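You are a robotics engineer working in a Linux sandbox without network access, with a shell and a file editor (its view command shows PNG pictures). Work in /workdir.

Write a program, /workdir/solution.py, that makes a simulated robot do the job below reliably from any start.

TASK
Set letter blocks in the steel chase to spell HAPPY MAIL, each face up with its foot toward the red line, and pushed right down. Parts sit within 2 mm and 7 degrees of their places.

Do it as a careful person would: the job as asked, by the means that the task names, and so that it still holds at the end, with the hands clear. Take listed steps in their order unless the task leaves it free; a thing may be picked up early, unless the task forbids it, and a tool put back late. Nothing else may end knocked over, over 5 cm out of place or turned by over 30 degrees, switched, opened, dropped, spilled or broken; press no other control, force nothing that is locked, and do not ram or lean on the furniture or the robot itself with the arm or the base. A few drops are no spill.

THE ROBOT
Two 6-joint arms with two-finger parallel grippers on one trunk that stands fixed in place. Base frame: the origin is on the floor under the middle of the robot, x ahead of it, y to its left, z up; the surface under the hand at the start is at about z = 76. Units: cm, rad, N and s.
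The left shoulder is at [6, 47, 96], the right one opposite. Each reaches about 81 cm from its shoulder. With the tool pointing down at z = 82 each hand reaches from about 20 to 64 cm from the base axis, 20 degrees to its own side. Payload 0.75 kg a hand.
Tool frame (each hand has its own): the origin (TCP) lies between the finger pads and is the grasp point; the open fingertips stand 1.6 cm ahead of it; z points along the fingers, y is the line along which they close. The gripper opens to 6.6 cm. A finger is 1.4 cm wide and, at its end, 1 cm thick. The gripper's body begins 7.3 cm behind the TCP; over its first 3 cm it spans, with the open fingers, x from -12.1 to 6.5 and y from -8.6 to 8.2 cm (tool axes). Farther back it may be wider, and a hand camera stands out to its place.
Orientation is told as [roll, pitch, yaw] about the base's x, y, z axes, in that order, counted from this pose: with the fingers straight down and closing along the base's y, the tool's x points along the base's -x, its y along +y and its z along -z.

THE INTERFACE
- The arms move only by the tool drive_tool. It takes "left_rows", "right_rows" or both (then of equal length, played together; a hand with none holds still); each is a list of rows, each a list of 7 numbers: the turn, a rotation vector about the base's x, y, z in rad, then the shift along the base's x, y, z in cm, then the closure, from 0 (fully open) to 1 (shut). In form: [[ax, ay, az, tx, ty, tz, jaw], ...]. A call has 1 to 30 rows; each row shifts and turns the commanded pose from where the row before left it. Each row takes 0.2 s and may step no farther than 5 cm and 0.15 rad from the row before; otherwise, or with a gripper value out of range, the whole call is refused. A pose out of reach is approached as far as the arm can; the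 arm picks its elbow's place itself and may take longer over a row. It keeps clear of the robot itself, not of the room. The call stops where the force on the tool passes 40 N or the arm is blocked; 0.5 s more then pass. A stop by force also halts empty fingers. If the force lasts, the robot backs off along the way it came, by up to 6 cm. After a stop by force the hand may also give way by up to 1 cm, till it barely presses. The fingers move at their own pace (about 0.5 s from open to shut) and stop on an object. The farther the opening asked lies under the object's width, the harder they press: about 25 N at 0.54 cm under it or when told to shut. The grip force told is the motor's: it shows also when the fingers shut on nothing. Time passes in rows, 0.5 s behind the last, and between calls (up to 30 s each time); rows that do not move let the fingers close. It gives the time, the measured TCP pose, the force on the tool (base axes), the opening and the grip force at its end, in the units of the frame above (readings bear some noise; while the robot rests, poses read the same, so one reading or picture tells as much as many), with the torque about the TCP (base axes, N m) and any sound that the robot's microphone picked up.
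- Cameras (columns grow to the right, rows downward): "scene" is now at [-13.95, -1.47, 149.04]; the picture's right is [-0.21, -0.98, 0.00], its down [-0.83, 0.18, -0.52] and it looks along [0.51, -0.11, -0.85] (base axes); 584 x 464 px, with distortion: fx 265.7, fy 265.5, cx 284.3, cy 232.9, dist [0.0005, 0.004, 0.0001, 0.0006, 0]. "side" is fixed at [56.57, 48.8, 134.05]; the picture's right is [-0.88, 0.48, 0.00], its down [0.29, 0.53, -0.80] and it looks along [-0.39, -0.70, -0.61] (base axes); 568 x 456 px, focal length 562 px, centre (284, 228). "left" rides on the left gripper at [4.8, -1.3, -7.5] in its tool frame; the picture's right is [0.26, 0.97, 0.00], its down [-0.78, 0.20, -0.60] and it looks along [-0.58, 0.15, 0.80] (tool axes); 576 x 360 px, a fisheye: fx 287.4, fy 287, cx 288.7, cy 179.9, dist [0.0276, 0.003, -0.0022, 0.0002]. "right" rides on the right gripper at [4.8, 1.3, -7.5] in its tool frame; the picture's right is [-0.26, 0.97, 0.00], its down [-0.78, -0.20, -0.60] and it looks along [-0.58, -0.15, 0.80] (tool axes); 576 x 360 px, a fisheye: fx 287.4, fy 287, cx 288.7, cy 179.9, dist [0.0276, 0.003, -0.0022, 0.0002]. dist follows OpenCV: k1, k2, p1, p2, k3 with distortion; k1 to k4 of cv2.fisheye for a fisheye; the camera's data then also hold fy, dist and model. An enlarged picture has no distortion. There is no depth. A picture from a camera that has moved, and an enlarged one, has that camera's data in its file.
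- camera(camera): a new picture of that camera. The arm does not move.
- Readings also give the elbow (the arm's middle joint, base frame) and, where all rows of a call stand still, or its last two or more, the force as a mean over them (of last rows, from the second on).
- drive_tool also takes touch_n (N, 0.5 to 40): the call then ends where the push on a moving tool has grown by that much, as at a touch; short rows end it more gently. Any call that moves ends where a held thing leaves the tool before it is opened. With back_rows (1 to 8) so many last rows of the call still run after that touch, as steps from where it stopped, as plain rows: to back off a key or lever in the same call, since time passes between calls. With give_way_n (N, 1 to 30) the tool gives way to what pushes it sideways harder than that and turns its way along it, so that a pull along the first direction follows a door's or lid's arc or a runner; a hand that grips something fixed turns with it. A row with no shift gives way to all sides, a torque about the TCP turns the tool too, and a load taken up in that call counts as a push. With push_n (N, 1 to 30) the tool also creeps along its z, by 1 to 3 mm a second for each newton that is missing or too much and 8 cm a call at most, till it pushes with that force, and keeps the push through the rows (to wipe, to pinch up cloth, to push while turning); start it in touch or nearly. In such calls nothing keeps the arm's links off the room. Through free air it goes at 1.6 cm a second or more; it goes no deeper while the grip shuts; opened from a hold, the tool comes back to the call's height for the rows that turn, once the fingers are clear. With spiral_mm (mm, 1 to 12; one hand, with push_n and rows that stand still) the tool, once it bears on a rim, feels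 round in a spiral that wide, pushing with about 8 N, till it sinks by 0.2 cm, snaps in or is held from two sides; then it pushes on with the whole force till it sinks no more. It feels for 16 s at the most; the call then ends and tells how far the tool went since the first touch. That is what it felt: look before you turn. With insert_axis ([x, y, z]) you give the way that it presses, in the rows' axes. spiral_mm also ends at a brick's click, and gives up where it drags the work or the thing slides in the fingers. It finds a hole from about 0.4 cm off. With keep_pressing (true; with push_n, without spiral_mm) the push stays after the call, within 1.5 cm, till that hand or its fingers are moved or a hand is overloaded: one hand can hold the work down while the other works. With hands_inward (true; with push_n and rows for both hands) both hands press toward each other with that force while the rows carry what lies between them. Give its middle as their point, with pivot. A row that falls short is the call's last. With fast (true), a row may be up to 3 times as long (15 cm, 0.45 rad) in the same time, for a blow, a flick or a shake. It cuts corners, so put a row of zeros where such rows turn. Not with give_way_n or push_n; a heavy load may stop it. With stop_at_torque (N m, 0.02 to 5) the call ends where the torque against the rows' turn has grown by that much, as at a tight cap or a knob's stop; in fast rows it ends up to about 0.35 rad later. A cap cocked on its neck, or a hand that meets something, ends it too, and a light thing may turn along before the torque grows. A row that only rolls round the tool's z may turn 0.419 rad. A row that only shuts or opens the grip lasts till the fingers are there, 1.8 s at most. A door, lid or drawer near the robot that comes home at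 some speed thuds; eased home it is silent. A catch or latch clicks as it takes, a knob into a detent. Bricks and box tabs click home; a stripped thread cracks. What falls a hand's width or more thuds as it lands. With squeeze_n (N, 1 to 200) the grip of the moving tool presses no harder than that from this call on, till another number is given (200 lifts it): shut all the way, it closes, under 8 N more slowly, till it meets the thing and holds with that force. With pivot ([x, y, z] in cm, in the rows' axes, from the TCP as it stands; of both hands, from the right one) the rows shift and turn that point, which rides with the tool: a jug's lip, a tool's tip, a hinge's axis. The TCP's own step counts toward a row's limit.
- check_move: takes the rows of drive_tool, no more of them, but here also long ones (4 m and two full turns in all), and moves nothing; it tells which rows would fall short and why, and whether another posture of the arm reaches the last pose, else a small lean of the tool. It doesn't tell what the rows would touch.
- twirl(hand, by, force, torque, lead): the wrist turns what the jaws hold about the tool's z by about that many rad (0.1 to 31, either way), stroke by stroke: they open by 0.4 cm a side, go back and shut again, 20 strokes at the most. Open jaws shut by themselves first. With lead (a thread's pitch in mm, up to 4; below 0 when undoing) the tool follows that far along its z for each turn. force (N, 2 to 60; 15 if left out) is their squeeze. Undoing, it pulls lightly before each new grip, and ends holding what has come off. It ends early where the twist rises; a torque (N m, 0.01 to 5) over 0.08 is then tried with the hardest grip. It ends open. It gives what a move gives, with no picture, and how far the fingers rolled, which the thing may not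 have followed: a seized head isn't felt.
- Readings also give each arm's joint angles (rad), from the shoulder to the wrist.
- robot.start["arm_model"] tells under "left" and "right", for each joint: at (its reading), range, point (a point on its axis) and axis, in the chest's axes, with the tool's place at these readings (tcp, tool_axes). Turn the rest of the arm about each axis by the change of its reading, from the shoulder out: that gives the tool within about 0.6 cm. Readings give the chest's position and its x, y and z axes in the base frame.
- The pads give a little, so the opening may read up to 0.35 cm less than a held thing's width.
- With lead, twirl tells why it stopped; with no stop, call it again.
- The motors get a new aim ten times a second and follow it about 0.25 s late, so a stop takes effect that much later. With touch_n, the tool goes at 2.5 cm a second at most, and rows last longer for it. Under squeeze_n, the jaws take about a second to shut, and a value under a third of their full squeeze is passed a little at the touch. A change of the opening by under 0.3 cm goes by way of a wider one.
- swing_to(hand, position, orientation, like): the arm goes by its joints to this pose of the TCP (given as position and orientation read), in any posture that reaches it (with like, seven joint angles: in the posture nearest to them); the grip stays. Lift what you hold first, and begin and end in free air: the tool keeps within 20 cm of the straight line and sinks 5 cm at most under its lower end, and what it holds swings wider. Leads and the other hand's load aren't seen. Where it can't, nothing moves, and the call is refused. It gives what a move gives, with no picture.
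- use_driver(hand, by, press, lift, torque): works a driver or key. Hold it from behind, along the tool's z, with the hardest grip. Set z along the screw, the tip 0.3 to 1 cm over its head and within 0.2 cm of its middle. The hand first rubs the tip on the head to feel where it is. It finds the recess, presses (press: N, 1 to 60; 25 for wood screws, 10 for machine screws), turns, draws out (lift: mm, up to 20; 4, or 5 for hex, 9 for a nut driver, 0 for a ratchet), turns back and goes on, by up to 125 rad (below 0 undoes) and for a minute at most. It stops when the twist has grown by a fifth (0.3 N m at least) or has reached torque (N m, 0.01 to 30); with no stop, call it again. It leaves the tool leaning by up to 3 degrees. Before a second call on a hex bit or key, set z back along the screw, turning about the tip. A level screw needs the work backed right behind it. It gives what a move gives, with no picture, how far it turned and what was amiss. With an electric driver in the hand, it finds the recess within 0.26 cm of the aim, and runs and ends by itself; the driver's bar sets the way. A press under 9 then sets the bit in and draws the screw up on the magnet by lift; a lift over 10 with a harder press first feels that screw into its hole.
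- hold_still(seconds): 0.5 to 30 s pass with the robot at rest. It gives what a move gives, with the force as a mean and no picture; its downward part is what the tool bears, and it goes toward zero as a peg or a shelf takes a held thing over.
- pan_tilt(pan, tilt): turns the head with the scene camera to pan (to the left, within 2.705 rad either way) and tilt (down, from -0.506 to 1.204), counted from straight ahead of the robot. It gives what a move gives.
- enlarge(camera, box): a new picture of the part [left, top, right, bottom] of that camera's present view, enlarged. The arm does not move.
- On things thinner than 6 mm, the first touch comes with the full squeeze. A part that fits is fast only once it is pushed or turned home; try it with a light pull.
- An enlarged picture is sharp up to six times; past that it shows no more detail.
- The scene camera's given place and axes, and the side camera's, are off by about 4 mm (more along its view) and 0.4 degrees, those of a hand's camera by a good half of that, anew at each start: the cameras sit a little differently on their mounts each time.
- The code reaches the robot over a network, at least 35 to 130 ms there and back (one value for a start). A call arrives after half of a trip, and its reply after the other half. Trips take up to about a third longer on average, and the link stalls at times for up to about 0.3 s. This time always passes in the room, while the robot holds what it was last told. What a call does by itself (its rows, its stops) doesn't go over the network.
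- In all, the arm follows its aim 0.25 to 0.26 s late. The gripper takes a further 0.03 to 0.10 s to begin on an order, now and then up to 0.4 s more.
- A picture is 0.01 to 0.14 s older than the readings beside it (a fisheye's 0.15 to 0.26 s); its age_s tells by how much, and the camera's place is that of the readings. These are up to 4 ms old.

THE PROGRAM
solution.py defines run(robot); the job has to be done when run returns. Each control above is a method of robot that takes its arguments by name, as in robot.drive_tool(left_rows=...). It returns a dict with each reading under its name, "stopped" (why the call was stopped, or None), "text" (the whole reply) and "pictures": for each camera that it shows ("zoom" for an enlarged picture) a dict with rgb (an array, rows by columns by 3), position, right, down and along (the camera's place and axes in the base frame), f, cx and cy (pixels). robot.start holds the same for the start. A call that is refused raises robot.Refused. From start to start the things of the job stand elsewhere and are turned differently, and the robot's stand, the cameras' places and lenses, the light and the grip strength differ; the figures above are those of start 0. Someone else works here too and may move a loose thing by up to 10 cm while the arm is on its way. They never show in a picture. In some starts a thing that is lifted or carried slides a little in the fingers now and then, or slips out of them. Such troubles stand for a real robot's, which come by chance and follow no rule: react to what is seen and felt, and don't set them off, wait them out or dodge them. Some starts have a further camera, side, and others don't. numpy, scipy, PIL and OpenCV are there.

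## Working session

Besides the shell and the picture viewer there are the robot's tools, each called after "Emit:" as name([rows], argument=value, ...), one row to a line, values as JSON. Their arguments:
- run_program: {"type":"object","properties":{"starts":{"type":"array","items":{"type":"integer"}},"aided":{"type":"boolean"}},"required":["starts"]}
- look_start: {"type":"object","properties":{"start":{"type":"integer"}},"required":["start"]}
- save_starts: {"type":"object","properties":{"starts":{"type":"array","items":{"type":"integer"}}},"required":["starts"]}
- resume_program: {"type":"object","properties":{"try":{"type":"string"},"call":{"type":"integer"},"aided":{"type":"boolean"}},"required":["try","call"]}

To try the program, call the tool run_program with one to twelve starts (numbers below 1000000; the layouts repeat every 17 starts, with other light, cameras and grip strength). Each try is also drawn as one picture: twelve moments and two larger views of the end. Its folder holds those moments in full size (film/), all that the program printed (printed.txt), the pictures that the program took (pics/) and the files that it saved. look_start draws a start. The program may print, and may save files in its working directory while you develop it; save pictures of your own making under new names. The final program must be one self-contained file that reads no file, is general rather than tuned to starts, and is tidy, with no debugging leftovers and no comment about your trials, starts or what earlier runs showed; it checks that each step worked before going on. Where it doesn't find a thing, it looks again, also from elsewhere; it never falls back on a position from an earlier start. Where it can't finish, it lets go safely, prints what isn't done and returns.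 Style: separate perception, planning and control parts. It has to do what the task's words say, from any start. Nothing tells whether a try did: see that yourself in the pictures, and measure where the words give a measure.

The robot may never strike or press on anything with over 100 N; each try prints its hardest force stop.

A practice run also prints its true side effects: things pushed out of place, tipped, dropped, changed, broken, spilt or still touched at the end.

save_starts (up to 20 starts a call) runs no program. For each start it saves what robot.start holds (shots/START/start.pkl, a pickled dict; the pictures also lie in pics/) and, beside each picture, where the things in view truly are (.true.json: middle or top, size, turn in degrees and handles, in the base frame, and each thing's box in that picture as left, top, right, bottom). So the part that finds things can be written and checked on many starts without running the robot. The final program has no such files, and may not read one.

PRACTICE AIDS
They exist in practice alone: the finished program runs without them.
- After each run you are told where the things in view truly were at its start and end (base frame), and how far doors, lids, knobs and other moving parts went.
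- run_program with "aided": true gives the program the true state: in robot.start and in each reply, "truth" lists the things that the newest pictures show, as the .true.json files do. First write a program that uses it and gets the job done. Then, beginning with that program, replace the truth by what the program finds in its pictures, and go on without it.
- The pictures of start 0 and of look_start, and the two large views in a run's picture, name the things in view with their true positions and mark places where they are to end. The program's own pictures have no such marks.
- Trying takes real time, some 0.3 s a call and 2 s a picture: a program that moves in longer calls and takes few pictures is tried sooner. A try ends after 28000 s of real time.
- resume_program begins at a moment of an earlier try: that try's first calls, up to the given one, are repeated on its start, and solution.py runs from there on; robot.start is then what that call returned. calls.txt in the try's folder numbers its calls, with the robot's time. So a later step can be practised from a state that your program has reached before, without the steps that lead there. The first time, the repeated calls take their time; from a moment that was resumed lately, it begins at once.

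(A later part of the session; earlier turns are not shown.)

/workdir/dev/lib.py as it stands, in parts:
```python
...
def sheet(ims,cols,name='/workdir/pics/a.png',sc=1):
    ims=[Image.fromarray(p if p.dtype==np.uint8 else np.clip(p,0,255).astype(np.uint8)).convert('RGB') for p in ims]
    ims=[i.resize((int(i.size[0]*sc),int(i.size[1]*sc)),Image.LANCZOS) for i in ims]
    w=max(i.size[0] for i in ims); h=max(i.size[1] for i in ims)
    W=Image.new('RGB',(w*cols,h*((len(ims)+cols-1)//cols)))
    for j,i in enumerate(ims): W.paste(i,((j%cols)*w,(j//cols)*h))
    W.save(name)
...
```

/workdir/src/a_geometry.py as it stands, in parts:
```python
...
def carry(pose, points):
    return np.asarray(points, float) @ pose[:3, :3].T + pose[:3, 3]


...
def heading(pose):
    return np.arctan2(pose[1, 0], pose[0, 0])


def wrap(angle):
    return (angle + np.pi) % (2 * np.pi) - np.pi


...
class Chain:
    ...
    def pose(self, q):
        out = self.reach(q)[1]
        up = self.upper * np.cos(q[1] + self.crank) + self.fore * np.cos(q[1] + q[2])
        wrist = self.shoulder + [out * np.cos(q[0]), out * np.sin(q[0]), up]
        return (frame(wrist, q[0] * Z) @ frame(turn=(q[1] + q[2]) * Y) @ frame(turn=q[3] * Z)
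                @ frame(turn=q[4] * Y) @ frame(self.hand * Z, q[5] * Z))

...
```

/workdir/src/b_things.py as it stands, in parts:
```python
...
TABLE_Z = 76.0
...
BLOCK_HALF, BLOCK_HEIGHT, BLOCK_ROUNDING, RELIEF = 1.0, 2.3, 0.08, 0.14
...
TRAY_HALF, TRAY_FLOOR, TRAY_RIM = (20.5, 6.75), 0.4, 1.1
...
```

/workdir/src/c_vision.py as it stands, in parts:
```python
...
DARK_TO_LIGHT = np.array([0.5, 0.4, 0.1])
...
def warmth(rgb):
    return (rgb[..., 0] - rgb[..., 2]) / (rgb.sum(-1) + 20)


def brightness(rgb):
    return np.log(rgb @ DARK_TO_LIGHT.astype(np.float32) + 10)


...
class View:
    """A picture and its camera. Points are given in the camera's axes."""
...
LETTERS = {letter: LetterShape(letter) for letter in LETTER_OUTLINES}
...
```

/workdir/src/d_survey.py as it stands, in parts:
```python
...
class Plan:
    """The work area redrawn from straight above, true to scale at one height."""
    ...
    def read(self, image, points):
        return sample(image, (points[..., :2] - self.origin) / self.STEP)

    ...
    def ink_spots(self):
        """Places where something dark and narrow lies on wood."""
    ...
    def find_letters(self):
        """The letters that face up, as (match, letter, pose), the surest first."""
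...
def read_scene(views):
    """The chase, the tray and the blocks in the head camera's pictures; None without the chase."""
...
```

```bash
cd /workdir && cat src/c_vision.py src/d_survey.py
```

```text
# ======================================================================
# Perception: fitting known shapes to pictures
# ======================================================================

# The change of colour across an edge, from its left to its right.
DARK_TO_LIGHT = np.array([0.5, 0.4, 0.1])
INK_TO_WOOD = np.array([0.9, 0.1, -0.5])
RED_TO_GREY = np.array([-0.5, 0.6, 0.3])
ANY_CHANGE = np.zeros(3)


def sample(image, pixels):
    flat = pixels.reshape(-1, pixels.shape[-2], 2).astype(np.float32)
    values = cv2.remap(image, flat, None, cv2.INTER_LINEAR, borderMode=cv2.BORDER_CONSTANT)
    return values.reshape(pixels.shape[:-1] + image.shape[2:])


def redness(rgb):
    red, green, blue = np.moveaxis(rgb, -1, 0)
    return np.maximum(red - 2 * green + blue, 0) / (red + green + blue + 20)


def warmth(rgb):
    return (rgb[..., 0] - rgb[..., 2]) / (rgb.sum(-1) + 20)


def brightness(rgb):
    return np.log(rgb @ DARK_TO_LIGHT.astype(np.float32) + 10)


def grid(xs, ys):
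    return np.stack([*np.meshgrid(xs, ys), np.zeros((len(ys), len(xs)))], -1)


def box_corners(xs, ys, zs):
    return np.array(list(itertools.product(xs, ys, zs)), float)


def rectangle(x, y, half_x, half_y):
    return np.array([(-1, -1), (1, -1), (1, 1), (-1, 1)]) * [half_x, half_y] + [x, y]


def along_lines(lines, spacing, margin=0.0):
    """Evenly spaced points on (start, end) lines, and the lines' directions there."""
    points, tangents = [], []
    for start, end in np.array(lines, float):
        length = np.linalg.norm(end - start)
        count = max(1, round((length - 2 * margin) / spacing))
        ways = margin + (np.arange(count) + 0.5) / count * (length - 2 * margin)
        points.append(start + np.outer(ways / length, end - start))
        tangents.append(np.tile((end - start) / length, (count, 1)))
    return np.vstack(points), np.vstack(tangents)


def along_outline(corners, spacing, margin=0.0):
    corners = np.c_[corners, np.zeros(len(corners))]
    return along_lines(np.stack([corners, np.roll(corners, -1, 0)], 1), spacing, margin)


def joined_edges(*groups):
    """Joins (points, tangents, colour change) groups into three arrays."""
    return (np.vstack([g[0] for g in groups]), np.vstack([g[1] for g in groups]),
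            np.vstack([np.tile(g[2], (len(g[0]), 1)) for g in groups]))


class View:
    """A picture and its camera. Points are given in the camera's axes."""

    def __init__(self, picture):
        axes = np.transpose([picture["right"], picture["down"], picture["along"]])
        self.pose = frame(picture["position"], turn_of(axes))
        self.focal = np.array([picture["f"], picture.get("fy", picture["f"])])
        self.centre = np.array([picture["cx"], picture["cy"]])
        self.fisheye = picture["dist"] if picture.get("model") == "fisheye" else None
        self.rgb = picture["rgb"].astype(np.float32)
        self.clear = np.zeros(self.rgb.shape[:2], np.float32)
        self.clear[3:-3, 3:-3] = 1

    def project(self, points):
        side, depth = points[..., :2], np.maximum(points[..., 2:], 0.05)
        if self.fisheye is None:
            return side / depth * self.focal + self.centre
        angle = np.arctan2(np.linalg.norm(side, axis=-1, keepdims=True), depth)
        radius = angle * np.polyval([*self.fisheye[::-1], 1], angle ** 2)
        return unit(side) * radius * self.focal + self.centre

    def cover(self, corners):
        """Marks what lies behind a convex body as hidden."""
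        corners = ((corners[:, None] + corners) / 2).reshape(-1, 3)
        hull = cv2.convexHull(np.clip(self.project(corners), -2e4, 2e4).astype(np.int32))
        cv2.fillConvexPoly(self.clear, hull, 0)
        cv2.polylines(self.clear, [hull], True, 0, 5)

    def colours(self, points):
        """The colours at the points, and whether each is in plain sight."""
        pixels = self.project(points)
        return sample(self.rgb, pixels), sample(self.clear, pixels) > 0.99


class LetterShape:
    """A letter block."""

    def __init__(self, letter):
        self.loops = []
        for number, text in enumerate(LETTER_OUTLINES[letter].split("|")):
            loop = np.array(text.split(), np.float32).reshape(-1, 2) / 100
            anticlockwise = cv2.contourArea(loop, oriented=True) > 0
            self.loops.append(loop if anticlockwise == (number == 0) else loop[::-1])
        outlines = [along_outline(loop, 0.07, 0.04) for loop in self.loops]
        self.outline, self.tangents = (np.vstack(part) for part in zip(*outlines))
        face = grid(*[np.linspace(-0.86, 0.86, 17)] * 2).reshape(-1, 3) - RELIEF / 2 * Z
        self.patterns = [(brightness, face, -self.ink(face))]

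    def ink(self, points):
        """The share of letter, from 0 to 1, at points of the face."""
        drawing = np.zeros((300, 300), np.float32)
        cv2.fillPoly(drawing, [np.int32(np.round(loop * 100 + 150)) for loop in self.loops], 1)
        return sample(gaussian_filter(drawing, 5), points[..., :2] * 100 + 150)

    def edges(self, eye):
        wall_seen = ((eye - self.outline) * np.cross(self.tangents, Z)).sum(1) > 0
        letter = self.outline - RELIEF * np.outer(wall_seen, Z)
        return joined_edges((letter, self.tangents, INK_TO_WOOD), (*self.silhouette(eye), ANY_CHANGE))

    @staticmethod
    def silhouette(eye):
        middle = -(BLOCK_HEIGHT + RELIEF) / 2 * Z
        core = np.array([BLOCK_HALF, BLOCK_HALF, (BLOCK_HEIGHT - RELIEF) / 2]) - BLOCK_ROUNDING
        points, tangents = [], []
        for one, two in itertools.combinations([X, Y, Z, -X, -Y, -Z], 2):
            tangent, centre = np.cross(one, two), middle + (one + two) * core
            if tangent.any() and ((eye - centre) @ one) * ((eye - centre) @ two) < 0:
                outward = unit(np.cross(tangent, eye - centre))
                centre = centre + BLOCK_ROUNDING * outward * np.sign(outward @ (one + two))
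                points.append(centre + np.outer(np.linspace(-0.8, 0.8, 11), tangent))
                tangents.append(np.tile(tangent, (11, 1)))
        return np.vstack(points), np.vstack(tangents)


class ChaseShape:
    """The chase with its pockets and its red line."""

    def __init__(self):
        mouths = [along_outline(rectangle(x, POCKET_Y, MOUTH_HALF, MOUTH_HALF), 0.2, 0.25) for x in POCKET_X.values()]
        self.mouths, self.tangents = (np.vstack(part) for part in zip(*mouths))
        self.line = along_outline(rectangle(0, LINE_Y, *LINE_HALF), 0.2)
        self.rim = along_outline(rectangle(0, 0, *CHASE_HALF), 0.5, 0.3)
        row = grid(np.arange(-13.475, 13.5, 0.245), POCKET_Y + np.array([-1.3, -0.8, 0, 0.8, 1.3])).reshape(-1, 3)
        strip = grid(np.arange(-13.25, 13.3, 0.5), LINE_Y + np.array([-0.4, 0, 0.4])).reshape(-1, 3)
        self.patterns = [(brightness, row, -self.hollow(row)), (redness, strip, self.red(strip))]

    @staticmethod
    def hollow(points):
        """The share of pocket, from 0 to 1, at points of the top."""
        along = np.abs(points[..., :1] - list(POCKET_X.values())).min(-1)
        ring = np.maximum(along, np.abs(points[..., 1] - POCKET_Y))
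        return np.clip(0.5 + (POCKET_HALF - ring) / 0.4, 0, 1)

    @staticmethod
    def red(points):
        return np.exp(-((points[..., 1] - LINE_Y) / 0.2) ** 2) * (np.abs(points[..., 0]) < LINE_HALF[0])

    def edges(self, eye):
        outward = np.cross(self.tangents, Z)
        slant = ((eye - self.mouths) * outward).sum(1) / eye[2]
        near = (slant > 0.02) & (slant < 0.7)
        lips = self.mouths - (MOUTH_HALF - POCKET_HALF) * (outward + Z)
        return joined_edges((lips[near], self.tangents[near], DARK_TO_LIGHT), (self.mouths, self.tangents, ANY_CHANGE),
                            (*self.line, RED_TO_GREY), (*self.rim, ANY_CHANGE))


class FingersShape:
    """The two fingers at an opening, in the tool's frame."""

    def __init__(self, opening):
        self.opening = opening
        points, tangents = along_lines(FINGER_EDGES, 0.15)
        self.points = np.vstack([self.placed(points, side) for side in (-1, 1)])
        self.tangents = np.vstack([tangents * [side, 1, side] for side in (-1, 1)])

    def placed(self, points, side):
        return (np.array(points) + self.opening / 2 * Y) * [1, side, 1]

    def bodies(self):
        return [self.placed(part, side) for part in (FINGER_BLADE, FINGER_KNUCKLE) for side in (-1, 1)]

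    def edges(self, eye):
        return joined_edges((self.points, self.tangents, DARK_TO_LIGHT))

    def patterns_from(self, eye):
        across = 0.15 * unit(np.cross(self.tangents, eye - self.points))
        signs = np.repeat([1.0, -1.0], len(across))
        return [(brightness, np.vstack([self.points + across, self.points - across]), signs)]


LETTERS = {letter: LetterShape(letter) for letter in LETTER_OUTLINES}
CHASE = ChaseShape()


def correlation(seen, expected, weights):
    """Weighted correlation along the last axis; low where little is in sight."""
    total = weights.sum(-1, keepdims=True) + 1e-6
    seen = seen - (seen * weights).sum(-1, keepdims=True) / total
    expected = expected - (expected * weights).sum(-1, keepdims=True) / total
    norm = np.sqrt((weights * seen ** 2).sum(-1) * (weights * expected ** 2).sum(-1)) + 1e-6
    return (weights * seen * expected).sum(-1) / norm * np.minimum(total[..., 0] / 40, 1)


def search(view, patterns, prior, spread, draws=1500):
    """The pose, drawn from around the prior, at which the patterns match best, and that match."""
    rng = np.random.default_rng(0)
    values, vectors = np.linalg.eigh(spread)
    root = vectors * np.sqrt(np.maximum(values, 0))
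    pixels_per_cm = view.focal[0] / np.linalg.norm(prior[:3, 3])
    best = np.zeros((1, 6))
    for width, blur in ((1.0, 0.14), (0.4, 0.11), (0.16, 0.08), (0.06, 0.06)):
        tried = np.repeat(best, draws // len(best), 0)
        tried = np.vstack([best, tried + width * rng.normal(size=tried.shape)])
        steps = tried @ root.T
        turns = (prior[:3, :3] @ Rotation.from_rotvec(steps[:, 3:]).as_matrix()).astype(np.float32)
        origins = carry(prior, steps[:, None, :3]).astype(np.float32)
        match = 0
        for feature, points, expected in patterns:
            image = gaussian_filter(feature(view.rgb), blur * pixels_per_cm)
            pixels = view.project(points.astype(np.float32) @ turns.transpose(0, 2, 1) + origins)
            match = match + correlation(sample(image, pixels), expected, sample(view.clear, pixels)) / len(patterns)
        order = np.argsort(0.002 * (tried ** 2).sum(1) - match)
        best, draws = tried[order[:max(2, int(30 * width))]], min(draws, 900)
    return nudged(prior, root @ best[0]), float(match[order[0]])


def find_edges(view, pixels, along, changes, radius):
    """The clearest edges near each pixel: how far to its right they lie, and how well they show (0 to 1)."""
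    offsets = np.arange(-radius - 1, radius + 1.1, 0.25)
    lines = pixels[:, None] + offsets[:, None] * along[:, None, ::-1] * [-1, 1]
    smooth = cv2.GaussianBlur(view.rgb, (0, 0), 0.6)
    profile = sum(sample(smooth, lines + shift * along[:, None]) for shift in (-2, -1, 0, 1, 2)) / 5
    slope = profile[:, 6:] - profile[:, :-6]
    unsigned = np.linalg.norm(slope, axis=-1) * 0.6 + np.abs(slope[..., 0] - slope[..., 2])
    response = np.where(changes.any(1)[:, None], (slope * changes[:, None]).sum(-1), unsigned)
    strength = np.maximum(response[:, 1:-1] - 2, 0) * (sample(view.clear, lines[:, 4:-4]) > 0.99)
    strength *= (response[:, 1:-1] >= response[:, :-2]) & (response[:, 1:-1] > response[:, 2:])
    peaks = np.argsort(-strength, 1)[:, :2 + int(radius / 4)]
    strength = np.take_along_axis(strength, peaks, 1)
    return offsets[4:-4][peaks], strength / (strength + 10)


@dataclass
class Sighting:
    """A thing's pose in the camera's axes, with what the picture alone says about it."""
    pose: np.ndarray
    information: np.ndarray
    pull: np.ndarray
    support: float


def fit(view, shape, prior, spread, pose, slack=0.15):
    """Lays the shape's edges on the picture's, from many first guesses within about the slack of the pose."""
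    rng = np.random.default_rng(0)
    stiffness = np.linalg.inv(spread + 1e-7 * np.eye(6))
    distance = min(np.linalg.norm(pose[:3, 3]), 14.0)
    for radius, tries in ((max(4, round(slack * view.focal[0] / distance)), 80), (3, 8), (2, 1)):
        points, tangents, changes = shape.edges(inverse(pose)[:3, 3])
        pixels = view.project(carry(pose, points))
        shown = sample(view.clear, pixels) > 0.99
        if shown.sum() < 12:
            return Sighting(pose, np.zeros((6, 6)), np.zeros(6), 0.0)
        points, tangents, changes, pixels = points[shown], tangents[shown], changes[shown], pixels[shown]
        along = unit(view.project(carry(pose, points + 0.01 * tangents)) - pixels)
        offsets, quality = find_edges(view, pixels, along, changes, radius)
        moved = np.stack([view.project(carry(nudged(pose, 1e-4 * axis), points)) - pixels for axis in np.eye(6)], 1)
        slopes = (moved * along[:, None, ::-1] * [-1, 1]).sum(-1) / 1e-4
        leeway = np.linalg.inv(stiffness + slopes.T @ slopes / len(slopes) / (0.35 * radius) ** 2)
        steps = rng.normal(size=(tries, 6)) @ np.linalg.cholesky(leeway).T
        steps[0] = 0
        off_prior = step_to(prior, pose)
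        for blur in np.geomspace(min(2.5, radius / 2), 0.7, 10):
            matches = quality * np.exp(-0.5 * ((offsets - (steps @ slopes.T)[..., None]) / blur) ** 2)
            totals = matches.sum(-1) + 0.25
            information = (slopes.T * (1 - 0.25 / totals)[:, None]) @ slopes / (2 * blur ** 2)
            pulls = ((matches * offsets).sum(-1) / totals) @ slopes / (2 * blur ** 2) - stiffness @ off_prior
            steps = np.linalg.solve(information + stiffness, pulls[..., None])[..., 0]
        best = np.argmax(np.log(totals).sum(1) - ((steps + off_prior) @ stiffness * (steps + off_prior)).sum(1))
        pose = nudged(pose, steps[best])
    found = matches[best].sum(-1)[changes.any(1)] > 0.1
    return Sighting(pose, information[best], (information[best] + stiffness) @ step_to(prior, pose),
                    found.sum() / max(len(found), 25))


def variances(shift, turn):
    return np.diag(np.r_[np.broadcast_to(shift, 3), np.broadcast_to(turn, 3)] ** 2)


# ======================================================================
# Perception: the table as the head's camera shows it
# ======================================================================

@dataclass
class Scene:
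    chase: np.ndarray
    tray: np.ndarray
    loose: list
    placed: dict

    def floor(self, point):
        """The height of what a block at this point stands on."""
        if self.tray is not None and within(self.tray, TRAY_HALF, point):
            return TABLE_Z + TRAY_FLOOR
        return TABLE_Z + CHASE_HEIGHT * within(self.chase, CHASE_HALF, point)


def within(pose, half, point):
    return bool((np.abs(carry(inverse(pose), point)[:2]) < half).all())


def zoom_boxes(view, count=3):
    """Overlapping parts of a picture that together cover the work area."""
    corners = box_corners(WORK_AREA[:2], WORK_AREA[2:], [TABLE_Z + BLOCK_HEIGHT])
    pixels = view.project(carry(inverse(view.pose), corners))
    (left, top), (right, bottom) = np.maximum(pixels.min(0), 0), np.minimum(pixels.max(0), view.rgb.shape[1::-1])
    width = (right - left) / (count - 0.3)
    return [[int(x), int(top), int(x + width), int(bottom)] for x in np.linspace(left, right - width, count)]


class Plan:
    """The work area redrawn from straight above, true to scale at one height."""

    STEP = 0.08

    def __init__(self, views, height):
        self.height = height
        self.origin = np.array(WORK_AREA[::2])
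        points = grid(np.arange(*WORK_AREA[:2], self.STEP), np.arange(*WORK_AREA[2:], self.STEP)) + height * Z
        self.rgb = np.full(points.shape, 100, np.float32)
        for view in views:
            colours, shown = view.colours(carry(inverse(view.pose), points))
            self.rgb[shown] = colours[shown]

    def read(self, image, points):
        return sample(image, (points[..., :2] - self.origin) / self.STEP)

    def find_plate(self, half, drawings):
        """The pose at which (feature, drawing) pairs of a large flat thing match best, and that match."""
        centre, reach, yaws = np.mean(np.reshape(WORK_AREA, (2, 2)), 1), 32.0, np.radians(np.arange(-180, 180, 3))
        for step in (0.3, 0.1):
            images = [gaussian_filter(feature(self.rgb), 0.7 * step / self.STEP) for feature, _ in drawings]
            own = grid(*[step * np.arange(-round(h / step), round(h / step) + 1) for h in half])
            templates = [cv2.GaussianBlur(draw(own).astype(np.float32), (0, 0), 0.7) for _, draw in drawings]
            field = grid(*[step * np.arange(-round((h + reach) / step), round((h + reach) / step) + 1) for h in half])
            best = (-1, None)
            for yaw in yaws:
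                points = carry(frame((*centre, self.height), yaw * Z), field)
                match = np.mean([steady_match(self.read(image, points), template)
                                 for image, template in zip(images, templates)], 0)
                row, column = np.unravel_index(match.argmax(), match.shape)
                if match.max() > best[0]:
                    best = (match.max(), frame(points[row + len(own) // 2, column + own.shape[1] // 2], yaw * Z))
            centre, reach, yaws = best[1][:2, 3], 0.8, heading(best[1]) + np.radians(np.arange(-3, 3.1, 0.25))
        return best[1], best[0]

    def ink_spots(self):
        """Places where something dark and narrow lies on wood."""
        light = gaussian_filter(self.rgb @ DARK_TO_LIGHT.astype(np.float32), 0.7)
        closed = cv2.morphologyEx(light, cv2.MORPH_CLOSE, np.ones((11, 11)))
        ink = gaussian_filter(np.maximum(1 - light / (closed + 5) - 0.25, 0), 0.5 / self.STEP)
        wood = gaussian_filter(warmth(self.rgb), 0.5 / self.STEP)
        rows, columns = np.nonzero((ink == cv2.dilate(ink, np.ones((15, 15)))) & (ink > 0.015) & (wood > 0.03))
        return np.c_[columns, rows] * self.STEP + self.origin

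    def find_letters(self):
        """The letters that face up, as (match, letter, pose), the surest first."""
        image = gaussian_filter(brightness(self.rgb), 0.5)
        face = LETTERS["I"].patterns[0][1]
        drawings = np.array([shape.patterns[0][2] for shape in LETTERS.values()])
        drawings = unit(drawings - drawings.mean(1, keepdims=True))
        found = []
        for spot in self.ink_spots():
            yaws = np.radians(np.arange(0, 360, 10))
            for shifts in (np.linspace(-0.72, 0.72, 13), np.linspace(-0.12, 0.12, 7)):
                tried = box_corners(spot[0] + shifts, spot[1] + shifts, yaws)
                points = (tried[:, 0] + 1j * tried[:, 1])[:, None] + np.outer(np.exp(1j * tried[:, 2]), face @ [1, 1j, 0])
                seen = self.read(image, np.stack([points.real, points.imag], -1))
                match = unit(seen - seen.mean(1, keepdims=True)) @ drawings.T
                best, letter = np.unravel_index(match.argmax(), match.shape)
                spot, yaws = tried[best, :2], tried[best, 2] + np.radians(np.arange(-8, 9, 2))
            pose = frame((*spot, self.height), tried[best, 2] * Z)
            bare = self.read(warmth(self.rgb), carry(pose, face))[drawings[letter] > 0]
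            if np.percentile(bare, 20) > 0.05 and seen[best].std() > 0.12:
                found.append((match.max(), list(LETTERS)[letter], pose))
        return sorted(found, key=lambda item: -item[0])


def steady_match(image, template):
    """Correlation with a template at each place; low where the image is nearly even."""
    match = cv2.matchTemplate(image, template, cv2.TM_CCOEFF_NORMED)
    product = cv2.matchTemplate(image, template, cv2.TM_CCOEFF) / template.size / template.std()
    return np.where(product > 0.003, match, 0)


def read_scene(views):
    """The chase, the tray and the blocks in the head camera's pictures; None without the chase."""
    chase, match = Plan(views, TABLE_Z + CHASE_HEIGHT).find_plate(
        (CHASE_HALF[0], 1.9), [(brightness, lambda points: -CHASE.hollow(points)), (redness, CHASE.red)])
    if match < 0.4:
        return None
    tray, match = Plan(views, TABLE_Z + TRAY_FLOOR).find_plate(
        np.add(TRAY_HALF, 1.5), [(warmth, lambda points: (np.abs(points[..., :2]) < TRAY_HALF).all(-1))])
    scene = Scene(chase, tray if match > 0.5 else None, [], {})
    eye = views[0].pose[:3, 3]
    blocks = []
    for match, letter, pose in Plan(views, TABLE_Z + TRAY_FLOOR + BLOCK_HEIGHT).find_letters():
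        if match > 0.7 and all(np.linalg.norm(pose[:2, 3] - b.pose[:2, 3]) > 1.7 for b in blocks):
            blocks.append(Block(letter, pose, foot_known=letter not in "HI"))
    for block in blocks:
        slots = [slot for slot in POCKET_X if within(chase @ seat(slot), (0.5, 0.5), block.pose[:3, 3])]
        if slots:
            scene.placed[slots[0]] = block
        else:
            ray = block.pose[:3, 3] - eye
            block.pose[:3, 3] = eye + ray * (scene.floor(block.pose[:3, 3]) + BLOCK_HEIGHT - eye[2]) / ray[2]
            scene.loose.append(block)
    return scene
```

```bash
cd /workdir && cat dev/lib.py dev/x2.py summ.py; cat dev/t3.py; cat runs/009_start17/printed.txt | head -80
```

```text
import sys,json,glob,pickle,time,os
from PIL import Image
for f in sorted(glob.glob('/workdir/src/[a-z]_*.py')): exec(compile(open(f).read(),f,'exec'))
np.set_printoptions(precision=3,suppress=True,linewidth=200)
def loadpic(f):
    d=json.load(open(f[:-4]+'.json')); d['rgb']=np.array(Image.open(f).convert('RGB')); return d
def sheet(ims,cols,name='/workdir/pics/a.png',sc=1):
    ims=[Image.fromarray(p if p.dtype==np.uint8 else np.clip(p,0,255).astype(np.uint8)).convert('RGB') for p in ims]
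    ims=[i.resize((int(i.size[0]*sc),int(i.size[1]*sc)),Image.LANCZOS) for i in ims]
    w=max(i.size[0] for i in ims); h=max(i.size[1] for i in ims)
    W=Image.new('RGB',(w*cols,h*((len(ims)+cols-1)//cols)))
    for j,i in enumerate(ims): W.paste(i,((j%cols)*w,(j//cols)*h))
    W.save(name)
def overlay(view,items,gamma=.7,mask=True):
    im=(255*(view.rgb/255.)**gamma).astype(np.uint8).copy()
    if mask:
        e=cv2.morphologyEx(view.clear,cv2.MORPH_GRADIENT,np.ones((2,2)))>0; im[e]=(80,80,255)
    for shape,pose in items:
        P,T,C=shape.edges(inverse(pose)[:3,3]); u=view.project(carry(pose,P))
        for (x,y),c in zip(np.round(u).astype(int),C):
            if 0<=x<im.shape[1]-1 and 0<=y<im.shape[0]-1: im[y:y+2,x:x+2]=(0,255,0) if c.any() else (255,255,0)
    return im

def run(robot):
    import pickle
    for side,y in(('left',45),('right',-45)):
        K=Chain(robot.start,side); q=K.solve(frame([32,y,104])@FINGERS_DOWN)
        robot.swing_to(hand=side,position=[32,y,104],orientation=[0,0,0],like=np.insert(q,2,0).tolist())
    robot.pan_tilt(pan=0,tilt=0.98)
    r=robot.camera(camera='scene'); w=r['pictures']['scene']; B=zoom_boxes(View(w)); print(B)
    P=[robot.enlarge(camera='scene',box=b)['pictures']['zoom'] for b in B]
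    pickle.dump((w,P,r['truth']),open('log.pkl','wb'))
import json,glob,pickle
for s in range(17):
    st=pickle.load(open(f'shots/{s}/start.pkl','rb'))
    th={}
    for f in glob.glob(f'shots/{s}/pics/*.true.json'):
        for t in json.load(open(f))['things']:
            th[(t['name'],tuple(t['centre']))]=t
    print('START',s,list(st['pictures']),st['left_position'],st['right_position'],st['head pan, tilt'],st['pictures']['scene']['position'], st['arm_model']['left']['point'][1], st['chest position'])
    for k in sorted(th):
        t=th[k]
        if 'letter' not in t['name']: print('   ',t['name'],t['centre'],t['size'],t['yaw'],t['foot_top_z'])
    print('   ',' '.join(f"{t['name'].split()[1].upper()}({t['centre'][0]},{t['centre'][1]},{t['centre'][2]},{t['yaw']:.0f}{',T%d'%t['tilt'] if t['tilt'] else ''})" for k,t in sorted(th.items()) if 'letter' in t['name']), {tuple(t['size']) for t in th.values() if 'letter' in t['name']})
exec(open('/workdir/dev/lib.py').read())
def mount(st,side):
    v=View(st['pictures'][side]); prior=inverse(v.pose)@tool_reading(st,side); F=FingersShape(st[side+'_opening'])
    S=variances(0.3,0.0); p,s=search(v,F.patterns_from(inverse(prior)[:3,3]),prior,S)
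    f=fit(v,F,prior,S,p,.1); return f.pose
log,_=pickle.load(open('runs/005_start14/log.pkl','rb')); st=pickle.load(open('shots/14/start.pkl','rb'))
M=mount(st,'right'); res=pickle.load(open('dev/chase14b.pkl','rb')); rng=np.random.default_rng(1)
for i,l in enumerate([l for l in log if l[0].startswith('chase')]):
    v=View(l[3])
    for b in FingersShape(6.6).bodies(): v.cover(carry(M,b))
    c=inverse(res[i])@M; A=np.eye(6); A[:3,3:]=np.cross(c[:3,3]*[1,1,0],np.eye(3)).T
    z=l[0]=='chasez'; S=A@(variances(0.15,0.012) if z else variances(0.6,0.045))@A.T; E=[]
    for k in range(6):
        prior=nudged(res[i],np.linalg.cholesky(S)@rng.normal(size=6))
        p,s=search(v,CHASE.patterns,prior,S,500 if z else 3000); f=fit(v,CHASE,prior,S,p,.45)
        d=np.linalg.solve(A,step_to(res[i],f.pose)); E.append('%.2f/%.1f/%.2f'%(np.linalg.norm(d[:3]),np.degrees(np.linalg.norm(d[3:])),f.support))
    print(l[0],*E)
[[168, 179, 263, 270], [249, 179, 344, 270], [330, 179, 426, 270]]
```

```bash
cd /workdir && cat > dev/s1.py <<'E'
exec(open('/workdir/dev/lib.py').read())
for s in sys.argv[1:]:
    w,P,T=pickle.load(open(f'runs/009_start{s}/log.pkl','rb'))
    t0=time.time(); sc=read_scene([View(p) for p in P]); print('start',s,time.time()-t0)
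    if s==sys.argv[1]: print(T[:3])
    if sc is None: print('none'); continue
    for t in T:
        if 'letter' not in t['name']: print('  ',t['name'],t['centre'],t['yaw'])
    print('  chase',sc.chase[:3,3],np.degrees(heading(sc.chase)),'tray',None if sc.tray is None else (sc.tray[:3,3],np.degrees(heading(sc.tray))))
    L=[t for t in T if 'letter' in t['name'] and 'scale' not in t['name']]
    out=[]
    for t in L:
        b=min(sc.loose,key=lambda b:np.linalg.norm(b.pose[:2,3]-t['centre'][:2]))
        d=b.pose[:2,3]-t['centre'][:2]
        out.append('%s>%s(%.2f,%.2f,%.0f)'%(t['name'].split()[1].upper(),b.letter,d[0],d[1],np.degrees(wrap(heading(b.pose)-np.radians(t['yaw'])))))
    print('  ',len(L),len(sc.loose),' '.join(out))
E
python3 dev/s1.py 17 19 21 22 23 25
```

```text
start 17 10.383437156677246
[{'name': 'letter h block', 'centre': [44.0, -6.0, 77.6], 'size': [2.0, 2.0, 2.3], 'yaw': -94.0, 'tilt': 0, 'foot_top_z': [76.4, 78.7]}, {'name': 'letter a block', 'centre': [39.0, -17.0, 77.6], 'size': [2.0, 2.0, 2.3], 'yaw': 175.0, 'tilt': 0, 'foot_top_z': [76.4, 78.7]}, {'name': 'letter p block', 'centre': [38.5, -0.6, 77.6], 'size': [2.0, 2.0, 2.3], 'yaw': -1.0, 'tilt': 0, 'foot_top_z': [76.4, 78.7]}]Traceback (most recent call last):
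  File "/workdir/dev/s1.py", line 8, in <module>
    if 'letter' not in t['name']: print('  ',t['name'],t['centre'],t['yaw'])
                                                                   ~^^^^^^^
KeyError: 'yaw'
```

```bash
cd /workdir && sed -i "s/print('  ',t\['name'\],t\['centre'\],t\['yaw'\])/print('  ',t['name'],t.get('centre'),t.get('yaw'))/; /sys.argv\[1\]: print/d" dev/s1.py && python3 dev/s1.py 17 19 21 22 23 25
```

```text
start 17 9.35173773765564
   black card strip [57.3, -37.5, 76.0] None
   patterned paper strip [59.8, -45.2, 76.1] None
   card scrap [54.5, -23.5, 76.0] -76.0
   steel chase [29.2, -9.0, 76.7] -90.0
  chase [29.9 -9.5 77.4] -89.75 tray (array([42.238, -6.586, 76.4  ]), np.float64(92.0))
   12 16 H>H(0.80,-0.40,-180) A>A(0.76,-0.48,1) P>P(0.62,-0.36,1) P>P(0.82,-0.40,1) Y>Y(0.76,-0.44,-0) M>M(0.88,-0.54,-1) A>A(0.70,-0.32,1) I>I(0.70,-0.32,-180) L>L(0.66,-0.34,1) T>T(0.86,-0.42,1) E>E(0.72,-0.40,0) R>R(0.80,-0.46,-1)
start 19 12.235834836959839
   black card strip [62.3, -32.5, 76.0] None
   patterned paper strip [64.9, -40.2, 76.1] None
  chase [34.4 -3.2 77.4] -89.75 tray (array([46.9, -3.1, 76.4]), np.float64(-89.75))
   10 31 H>H(0.14,0.92,179) A>A(0.18,0.98,0) P>P(0.14,0.88,0) P>P(0.18,0.98,-1) Y>Y(0.18,0.96,-1) M>M(0.22,0.93,0) A>A(0.10,0.90,0) I>I(0.12,0.92,-1) L>L(0.12,0.86,1) T>T(0.18,1.02,1)
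start 21 14.892547845840454
   black card strip [57.3, -37.5, 76.0] None
   patterned paper strip [59.8, -45.2, 76.1] None
   card scrap [54.5, -23.5, 76.0] -76.0
  chase [28.7 -8.5 77.4] -90.0 tray (array([41.1, -8.4, 76.4]), np.float64(90.0))
   12 30 H>H(-0.64,0.62,-179) A>A(-0.62,0.66,0) P>P(-0.62,0.56,-1) P>P(-0.62,0.66,1) Y>Y(-0.62,0.64,1) M>M(-0.49,0.62,0) A>A(-0.64,0.60,1) I>I(-0.62,0.60,0) L>L(-0.64,0.60,-1) T>T(-0.62,0.66,1) E>E(-0.62,0.60,-0) R>R(-0.62,0.68,0)
start 22 12.018632411956787
   patterned paper strip [64.9, -35.2, 76.1] None
   black card strip [62.3, -27.5, 76.0] None
  chase [34.8  1.1 77.4] -89.75 tray (array([47.098,  4.198, 76.4  ]), np.float64(-88.75))
   10 16 H>H(0.66,0.16,-180) A>A(0.70,0.10,1) P>P(0.56,0.08,0) P>P(0.74,0.16,0) Y>Y(0.62,0.16,0) M>M(0.64,0.04,0) A>A(0.62,0.18,1) I>I(0.68,0.22,179) L>L(0.62,0.10,-1) O>O(0.64,0.12,92)
start 23 15.460601091384888
   black card strip [57.3, -37.5, 76.0] None
   patterned paper strip [59.8, -45.2, 76.1] None
   card scrap [54.5, -23.5, 76.0] -76.0
  chase [29.2 -7.9 77.4] -90.0 tray (array([41.8, -7.7, 76.4]), np.float64(-89.75))
   12 35 H>H(-0.18,1.26,179) A>A(-0.14,1.32,0) P>P(-0.20,1.18,1) P>P(-0.18,1.36,1) Y>Y(-0.14,1.26,1) M>M(-0.07,1.39,0) A>A(-0.24,1.20,0) I>I(-0.22,1.22,0) L>L(-0.10,1.12,-1) T>T(-0.18,1.40,-0) E>E(-0.14,1.22,2) R>R(-0.22,1.34,0)
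start 25 11.04379677772522
   patterned paper strip [59.9, -35.2, 76.1] None
   black card strip [57.3, -27.5, 76.0] None
   gift tag [55.0, 18.0, 76.0] 12.0
  chase [29.7  1.5 77.4] -90.0 tray (array([42.3,  1.5, 76.4]), np.float64(-90.0))
   11 15 H>H(0.50,0.48,179) A>A(0.50,0.50,0) P>P(0.44,0.52,0) P>P(0.50,0.54,-1) Y>Y(0.46,0.52,0) M>M(0.47,0.53,0) A>A(0.50,0.56,0) I>I(0.48,0.52,179) L>L(0.44,0.54,0) T>T(0.50,0.50,1) O>O(0.46,0.52,105)
```

```bash
cd /workdir && cat > dev/s2.py <<'E'
exec(open('/workdir/dev/lib.py').read())
ims=[]
for s in sys.argv[1:]:
    w,P,T=pickle.load(open(f'runs/009_start{s}/log.pkl','rb'))
    V=[View(p) for p in P]
    pl=Plan(V,TABLE_Z+TRAY_FLOOR+BLOCK_HEIGHT); t0=time.time(); F=pl.find_letters(); print(time.time()-t0,len(pl.ink_spots()))
    im=np.ascontiguousarray(pl.rgb.astype(np.uint8)[::-1,::-1].transpose(1,0,2)); H,W=im.shape[:2]
    for m,l,p in F:
        u=(p[:2,3]-pl.origin)/pl.STEP
        if m>.6: cv2.putText(im,'%s%d'%(l,m*100),(int(W-u[1])-12,int(H-u[0])-16),0,.4,(0,255,0) if m>.7 else (255,0,0),1)
    print(' '.join('%s%.2f'%(l,m) for m,l,p in F))
    ims.append(im)
sheet(ims,1,sc=1.3)
E
python3 dev/s2.py 17 23
```

```text
4.892174959182739 35
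Y0.99 I0.98 O0.98 L0.98 A0.98 S0.98 A0.98 T0.97 M0.97 P0.97 H0.97 E0.97 P0.97 R0.96 P0.76 E0.71
9.768786191940308 73
L0.98 O0.97 Y0.97 T0.97 M0.96 A0.96 E0.96 P0.96 A0.96 I0.95 P0.95 H0.95 S0.94 R0.93 I0.89 I0.89 I0.88 I0.86 I0.86 I0.85 I0.84 I0.82 I0.80 I0.80 I0.80 I0.78 I0.78 I0.78 I0.77 I0.76 I0.75 I0.75 T0.74 I0.74 P0.73 P0.72 Y0.69 P0.69 T0.67 S0.66 I0.66 R0.59 R0.56 R0.54
```

View /workdir/pics/a.png

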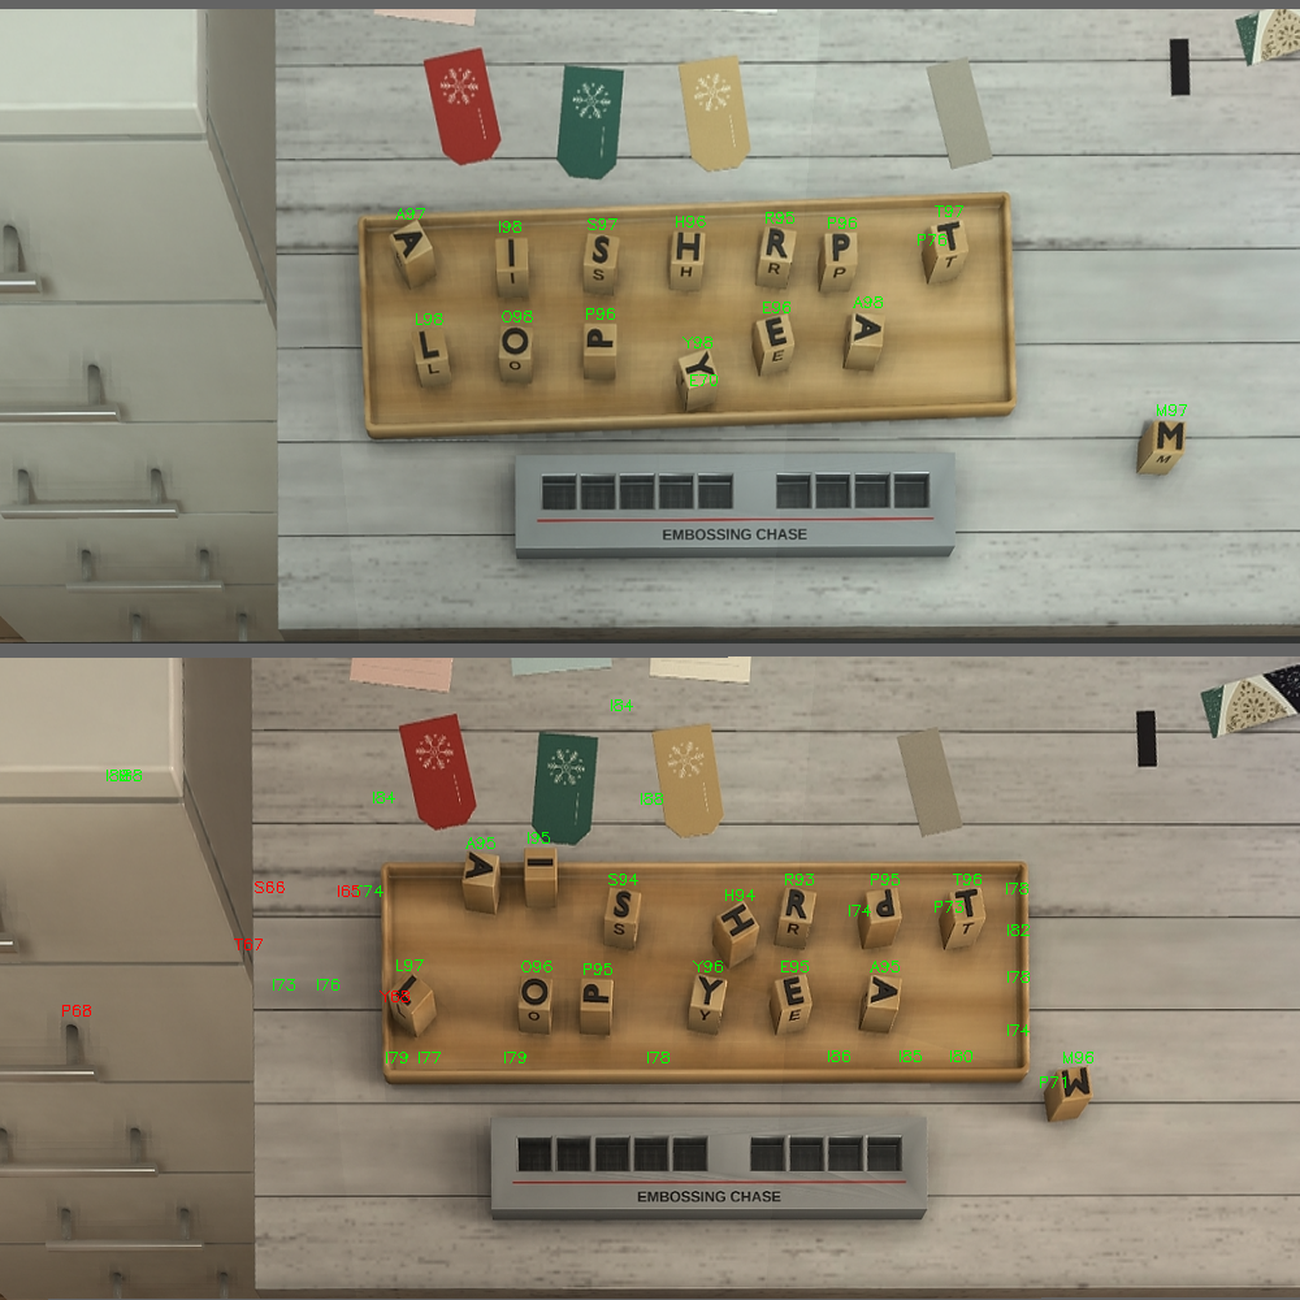

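```bash
cd /workdir && cat > dev/s3.py <<'E'
exec(open('/workdir/dev/lib.py').read())
for s in sys.argv[1:]:
    w,P,T=pickle.load(open(f'runs/009_start{s}/log.pkl','rb'))
    V=[View(p) for p in P]
    pl=Plan(V,TABLE_Z+TRAY_FLOOR+BLOCK_HEIGHT); F=pl.find_letters()
    image = gaussian_filter(brightness(pl.rgb), 0.5)
    light = gaussian_filter(pl.rgb @ DARK_TO_LIGHT.astype(np.float32), 0.7)
    closed = cv2.morphologyEx(light, cv2.MORPH_CLOSE, np.ones((11, 11)))
    ink = cv2.dilate(gaussian_filter(np.maximum(1 - light / (closed + 5) - 0.25, 0), 0.5 / pl.STEP),np.ones((11,11)))
    o=[]
    for m,l,p in F:
        _,face,ex=LETTERS[l].patterns[0]; seen=pl.read(image,carry(p,face)); wa=pl.read(warmth(pl.rgb),carry(p,face))
        o.append('%s%.2f/%.2f/%.2f/%.2f/%.3f'%(l,m,np.polyfit(ex,seen,1)[0],*np.polyfit(ex,wa,1),pl.read(ink,p[None,:3,3])[0]))
    print(s,' '.join(o[:24]))
log,_=pickle.load(open('runs/005_start14/log.pkl','rb'))
for l in log[:6]:
    p=l[3]; print(l[0],{k:(np.round(v,4) if k!='rgb' else v.shape) for k,v in p.items() if k in('position','along','right','f','cx','cy')})
E
python3 dev/s3.py 19 21 23 25
```

```text
19 I0.99/1.06/0.01/0.22/0.093 O0.99/1.05/0.01/0.20/0.149 L0.98/1.07/0.02/0.23/0.122 T0.98/1.04/0.02/0.22/0.127 Y0.98/1.06/0.01/0.20/0.130 E0.98/1.06/0.01/0.21/0.164 S0.98/1.04/0.02/0.22/0.134 M0.97/1.06/0.05/0.23/0.202 A0.97/1.07/0.05/0.21/0.183 A0.97/1.19/0.02/0.19/0.205 P0.97/1.11/0.03/0.22/0.161 R0.96/1.00/0.04/0.20/0.149 P0.96/1.04/0.04/0.21/0.140 H0.96/0.92/0.03/0.22/0.147 I0.86/0.53/-0.07/0.17/0.039 I0.83/0.43/-0.08/0.19/0.018 I0.81/0.46/-0.09/0.20/0.028 I0.81/0.49/-0.07/0.18/0.027 I0.81/0.42/-0.07/0.18/0.016 I0.81/0.48/-0.05/0.17/0.021 I0.81/0.43/-0.08/0.20/0.019 I0.80/0.48/-0.04/0.14/0.031 I0.78/0.51/-0.04/0.14/0.026 I0.77/0.51/-0.06/0.15/0.025
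21 T0.99/1.07/0.03/0.20/0.139 O0.98/1.03/0.02/0.20/0.148 I0.98/1.10/0.02/0.22/0.107 P0.98/1.08/0.04/0.21/0.147 A0.98/1.17/0.02/0.20/0.199 M0.98/1.05/0.06/0.20/0.194 H0.98/0.97/0.05/0.20/0.165 L0.98/1.05/0.03/0.23/0.128 Y0.98/1.09/0.01/0.18/0.136 E0.98/1.07/0.03/0.19/0.169 P0.98/1.03/0.05/0.19/0.136 S0.97/1.05/0.04/0.21/0.155 R0.97/0.98/0.06/0.18/0.155 A0.97/1.13/0.05/0.19/0.202 I0.88/0.50/-0.11/0.18/0.041 I0.84/0.53/-0.05/0.15/0.044 I0.84/0.51/-0.06/0.16/0.045 I0.83/0.53/-0.04/0.15/0.044 I0.83/0.46/-0.12/0.18/0.039 I0.83/0.46/-0.04/0.15/0.033 I0.82/0.46/-0.10/0.19/0.031 I0.79/0.49/-0.06/0.14/0.037 I0.79/0.45/-0.10/0.18/0.036 I0.79/0.50/-0.06/0.14/0.032
23 L0.98/1.12/0.07/0.23/0.134 O0.97/1.13/0.04/0.20/0.167 Y0.97/1.26/0.03/0.19/0.155 T0.97/1.26/0.05/0.20/0.162 M0.96/1.10/0.07/0.21/0.208 A0.96/1.27/0.06/0.19/0.218 E0.96/1.21/0.05/0.19/0.192 P0.96/1.19/0.06/0.19/0.160 A0.96/1.28/0.04/0.19/0.218 I0.95/1.27/0.06/0.22/0.132 P0.95/1.23/0.05/0.21/0.140 H0.95/1.10/0.06/0.20/0.188 S0.94/1.15/0.07/0.22/0.167 R0.93/1.11/0.07/0.19/0.183 I0.89/0.38/-0.00/0.08/0.017 I0.89/0.38/-0.00/0.08/0.017 I0.88/0.36/-0.01/0.07/0.017 I0.86/0.53/-0.07/0.15/0.040 I0.86/0.52/-0.07/0.16/0.039 I0.85/0.34/-0.01/0.05/0.017 I0.84/0.32/-0.01/0.06/0.016 I0.82/0.51/-0.10/0.18/0.033 I0.80/0.45/-0.04/0.16/0.025 I0.80/0.58/-0.06/0.14/0.040
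25 O0.99/1.07/0.04/0.16/0.149 L0.99/1.12/0.05/0.19/0.128 I0.99/1.14/0.02/0.19/0.107 Y0.98/1.16/0.03/0.15/0.149 M0.98/1.10/0.07/0.17/0.203 T0.98/0.99/0.04/0.16/0.128 P0.98/1.11/0.06/0.17/0.159 P0.98/0.99/0.05/0.15/0.147 A0.98/1.17/0.03/0.15/0.194 A0.98/1.09/0.05/0.15/0.187 S0.97/1.06/0.04/0.18/0.140 E0.97/1.07/0.04/0.16/0.164 R0.97/0.99/0.06/0.16/0.150 H0.97/0.96/0.05/0.18/0.160 I0.77/0.39/-0.06/0.18/0.021
chase {'position': array([25.36, -7.99, 96.01]), 'right': array([0.255, 0.967, 0.001]), 'along': array([ 0.58 , -0.152, -0.801]), 'f': np.float64(287.4), 'cx': np.float64(288.7), 'cy': np.float64(179.9)}
chasez {'position': array([25.36, -7.99, 96.01]), 'right': array([0.255, 0.967, 0.001]), 'along': array([ 0.58 , -0.152, -0.801]), 'f': np.float64(567.5), 'cx': np.float64(284.3), 'cy': np.float64(483.3)}
chase {'position': array([ 25.13, -15.99,  90.05]), 'right': array([ 0.257,  0.966, -0.024]), 'along': array([ 0.564, -0.17 , -0.808]), 'f': np.float64(287.4), 'cx': np.float64(288.7), 'cy': np.float64(179.9)}
chasez {'position': array([ 25.13, -15.99,  90.06]), 'right': array([ 0.257,  0.966, -0.024]), 'along': array([ 0.564, -0.17 , -0.808]), 'f': np.float64(567.5), 'cx': np.float64(284.3), 'cy': np.float64(483.3)}
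chase {'position': array([25.07, -8.34, 90.76]), 'right': array([0.255, 0.967, 0.   ]), 'along': array([ 0.579, -0.152, -0.801]), 'f': np.float64(287.4), 'cx': np.float64(288.7), 'cy': np.float64(179.9)}
chasez {'position': array([25.07, -8.34, 90.76]), 'right': array([0.255, 0.967, 0.   ]), 'along': array([ 0.579, -0.152, -0.801]), 'f': np.float64(567.5), 'cx': np.float64(284.3), 'cy': np.float64(483.3)}
```

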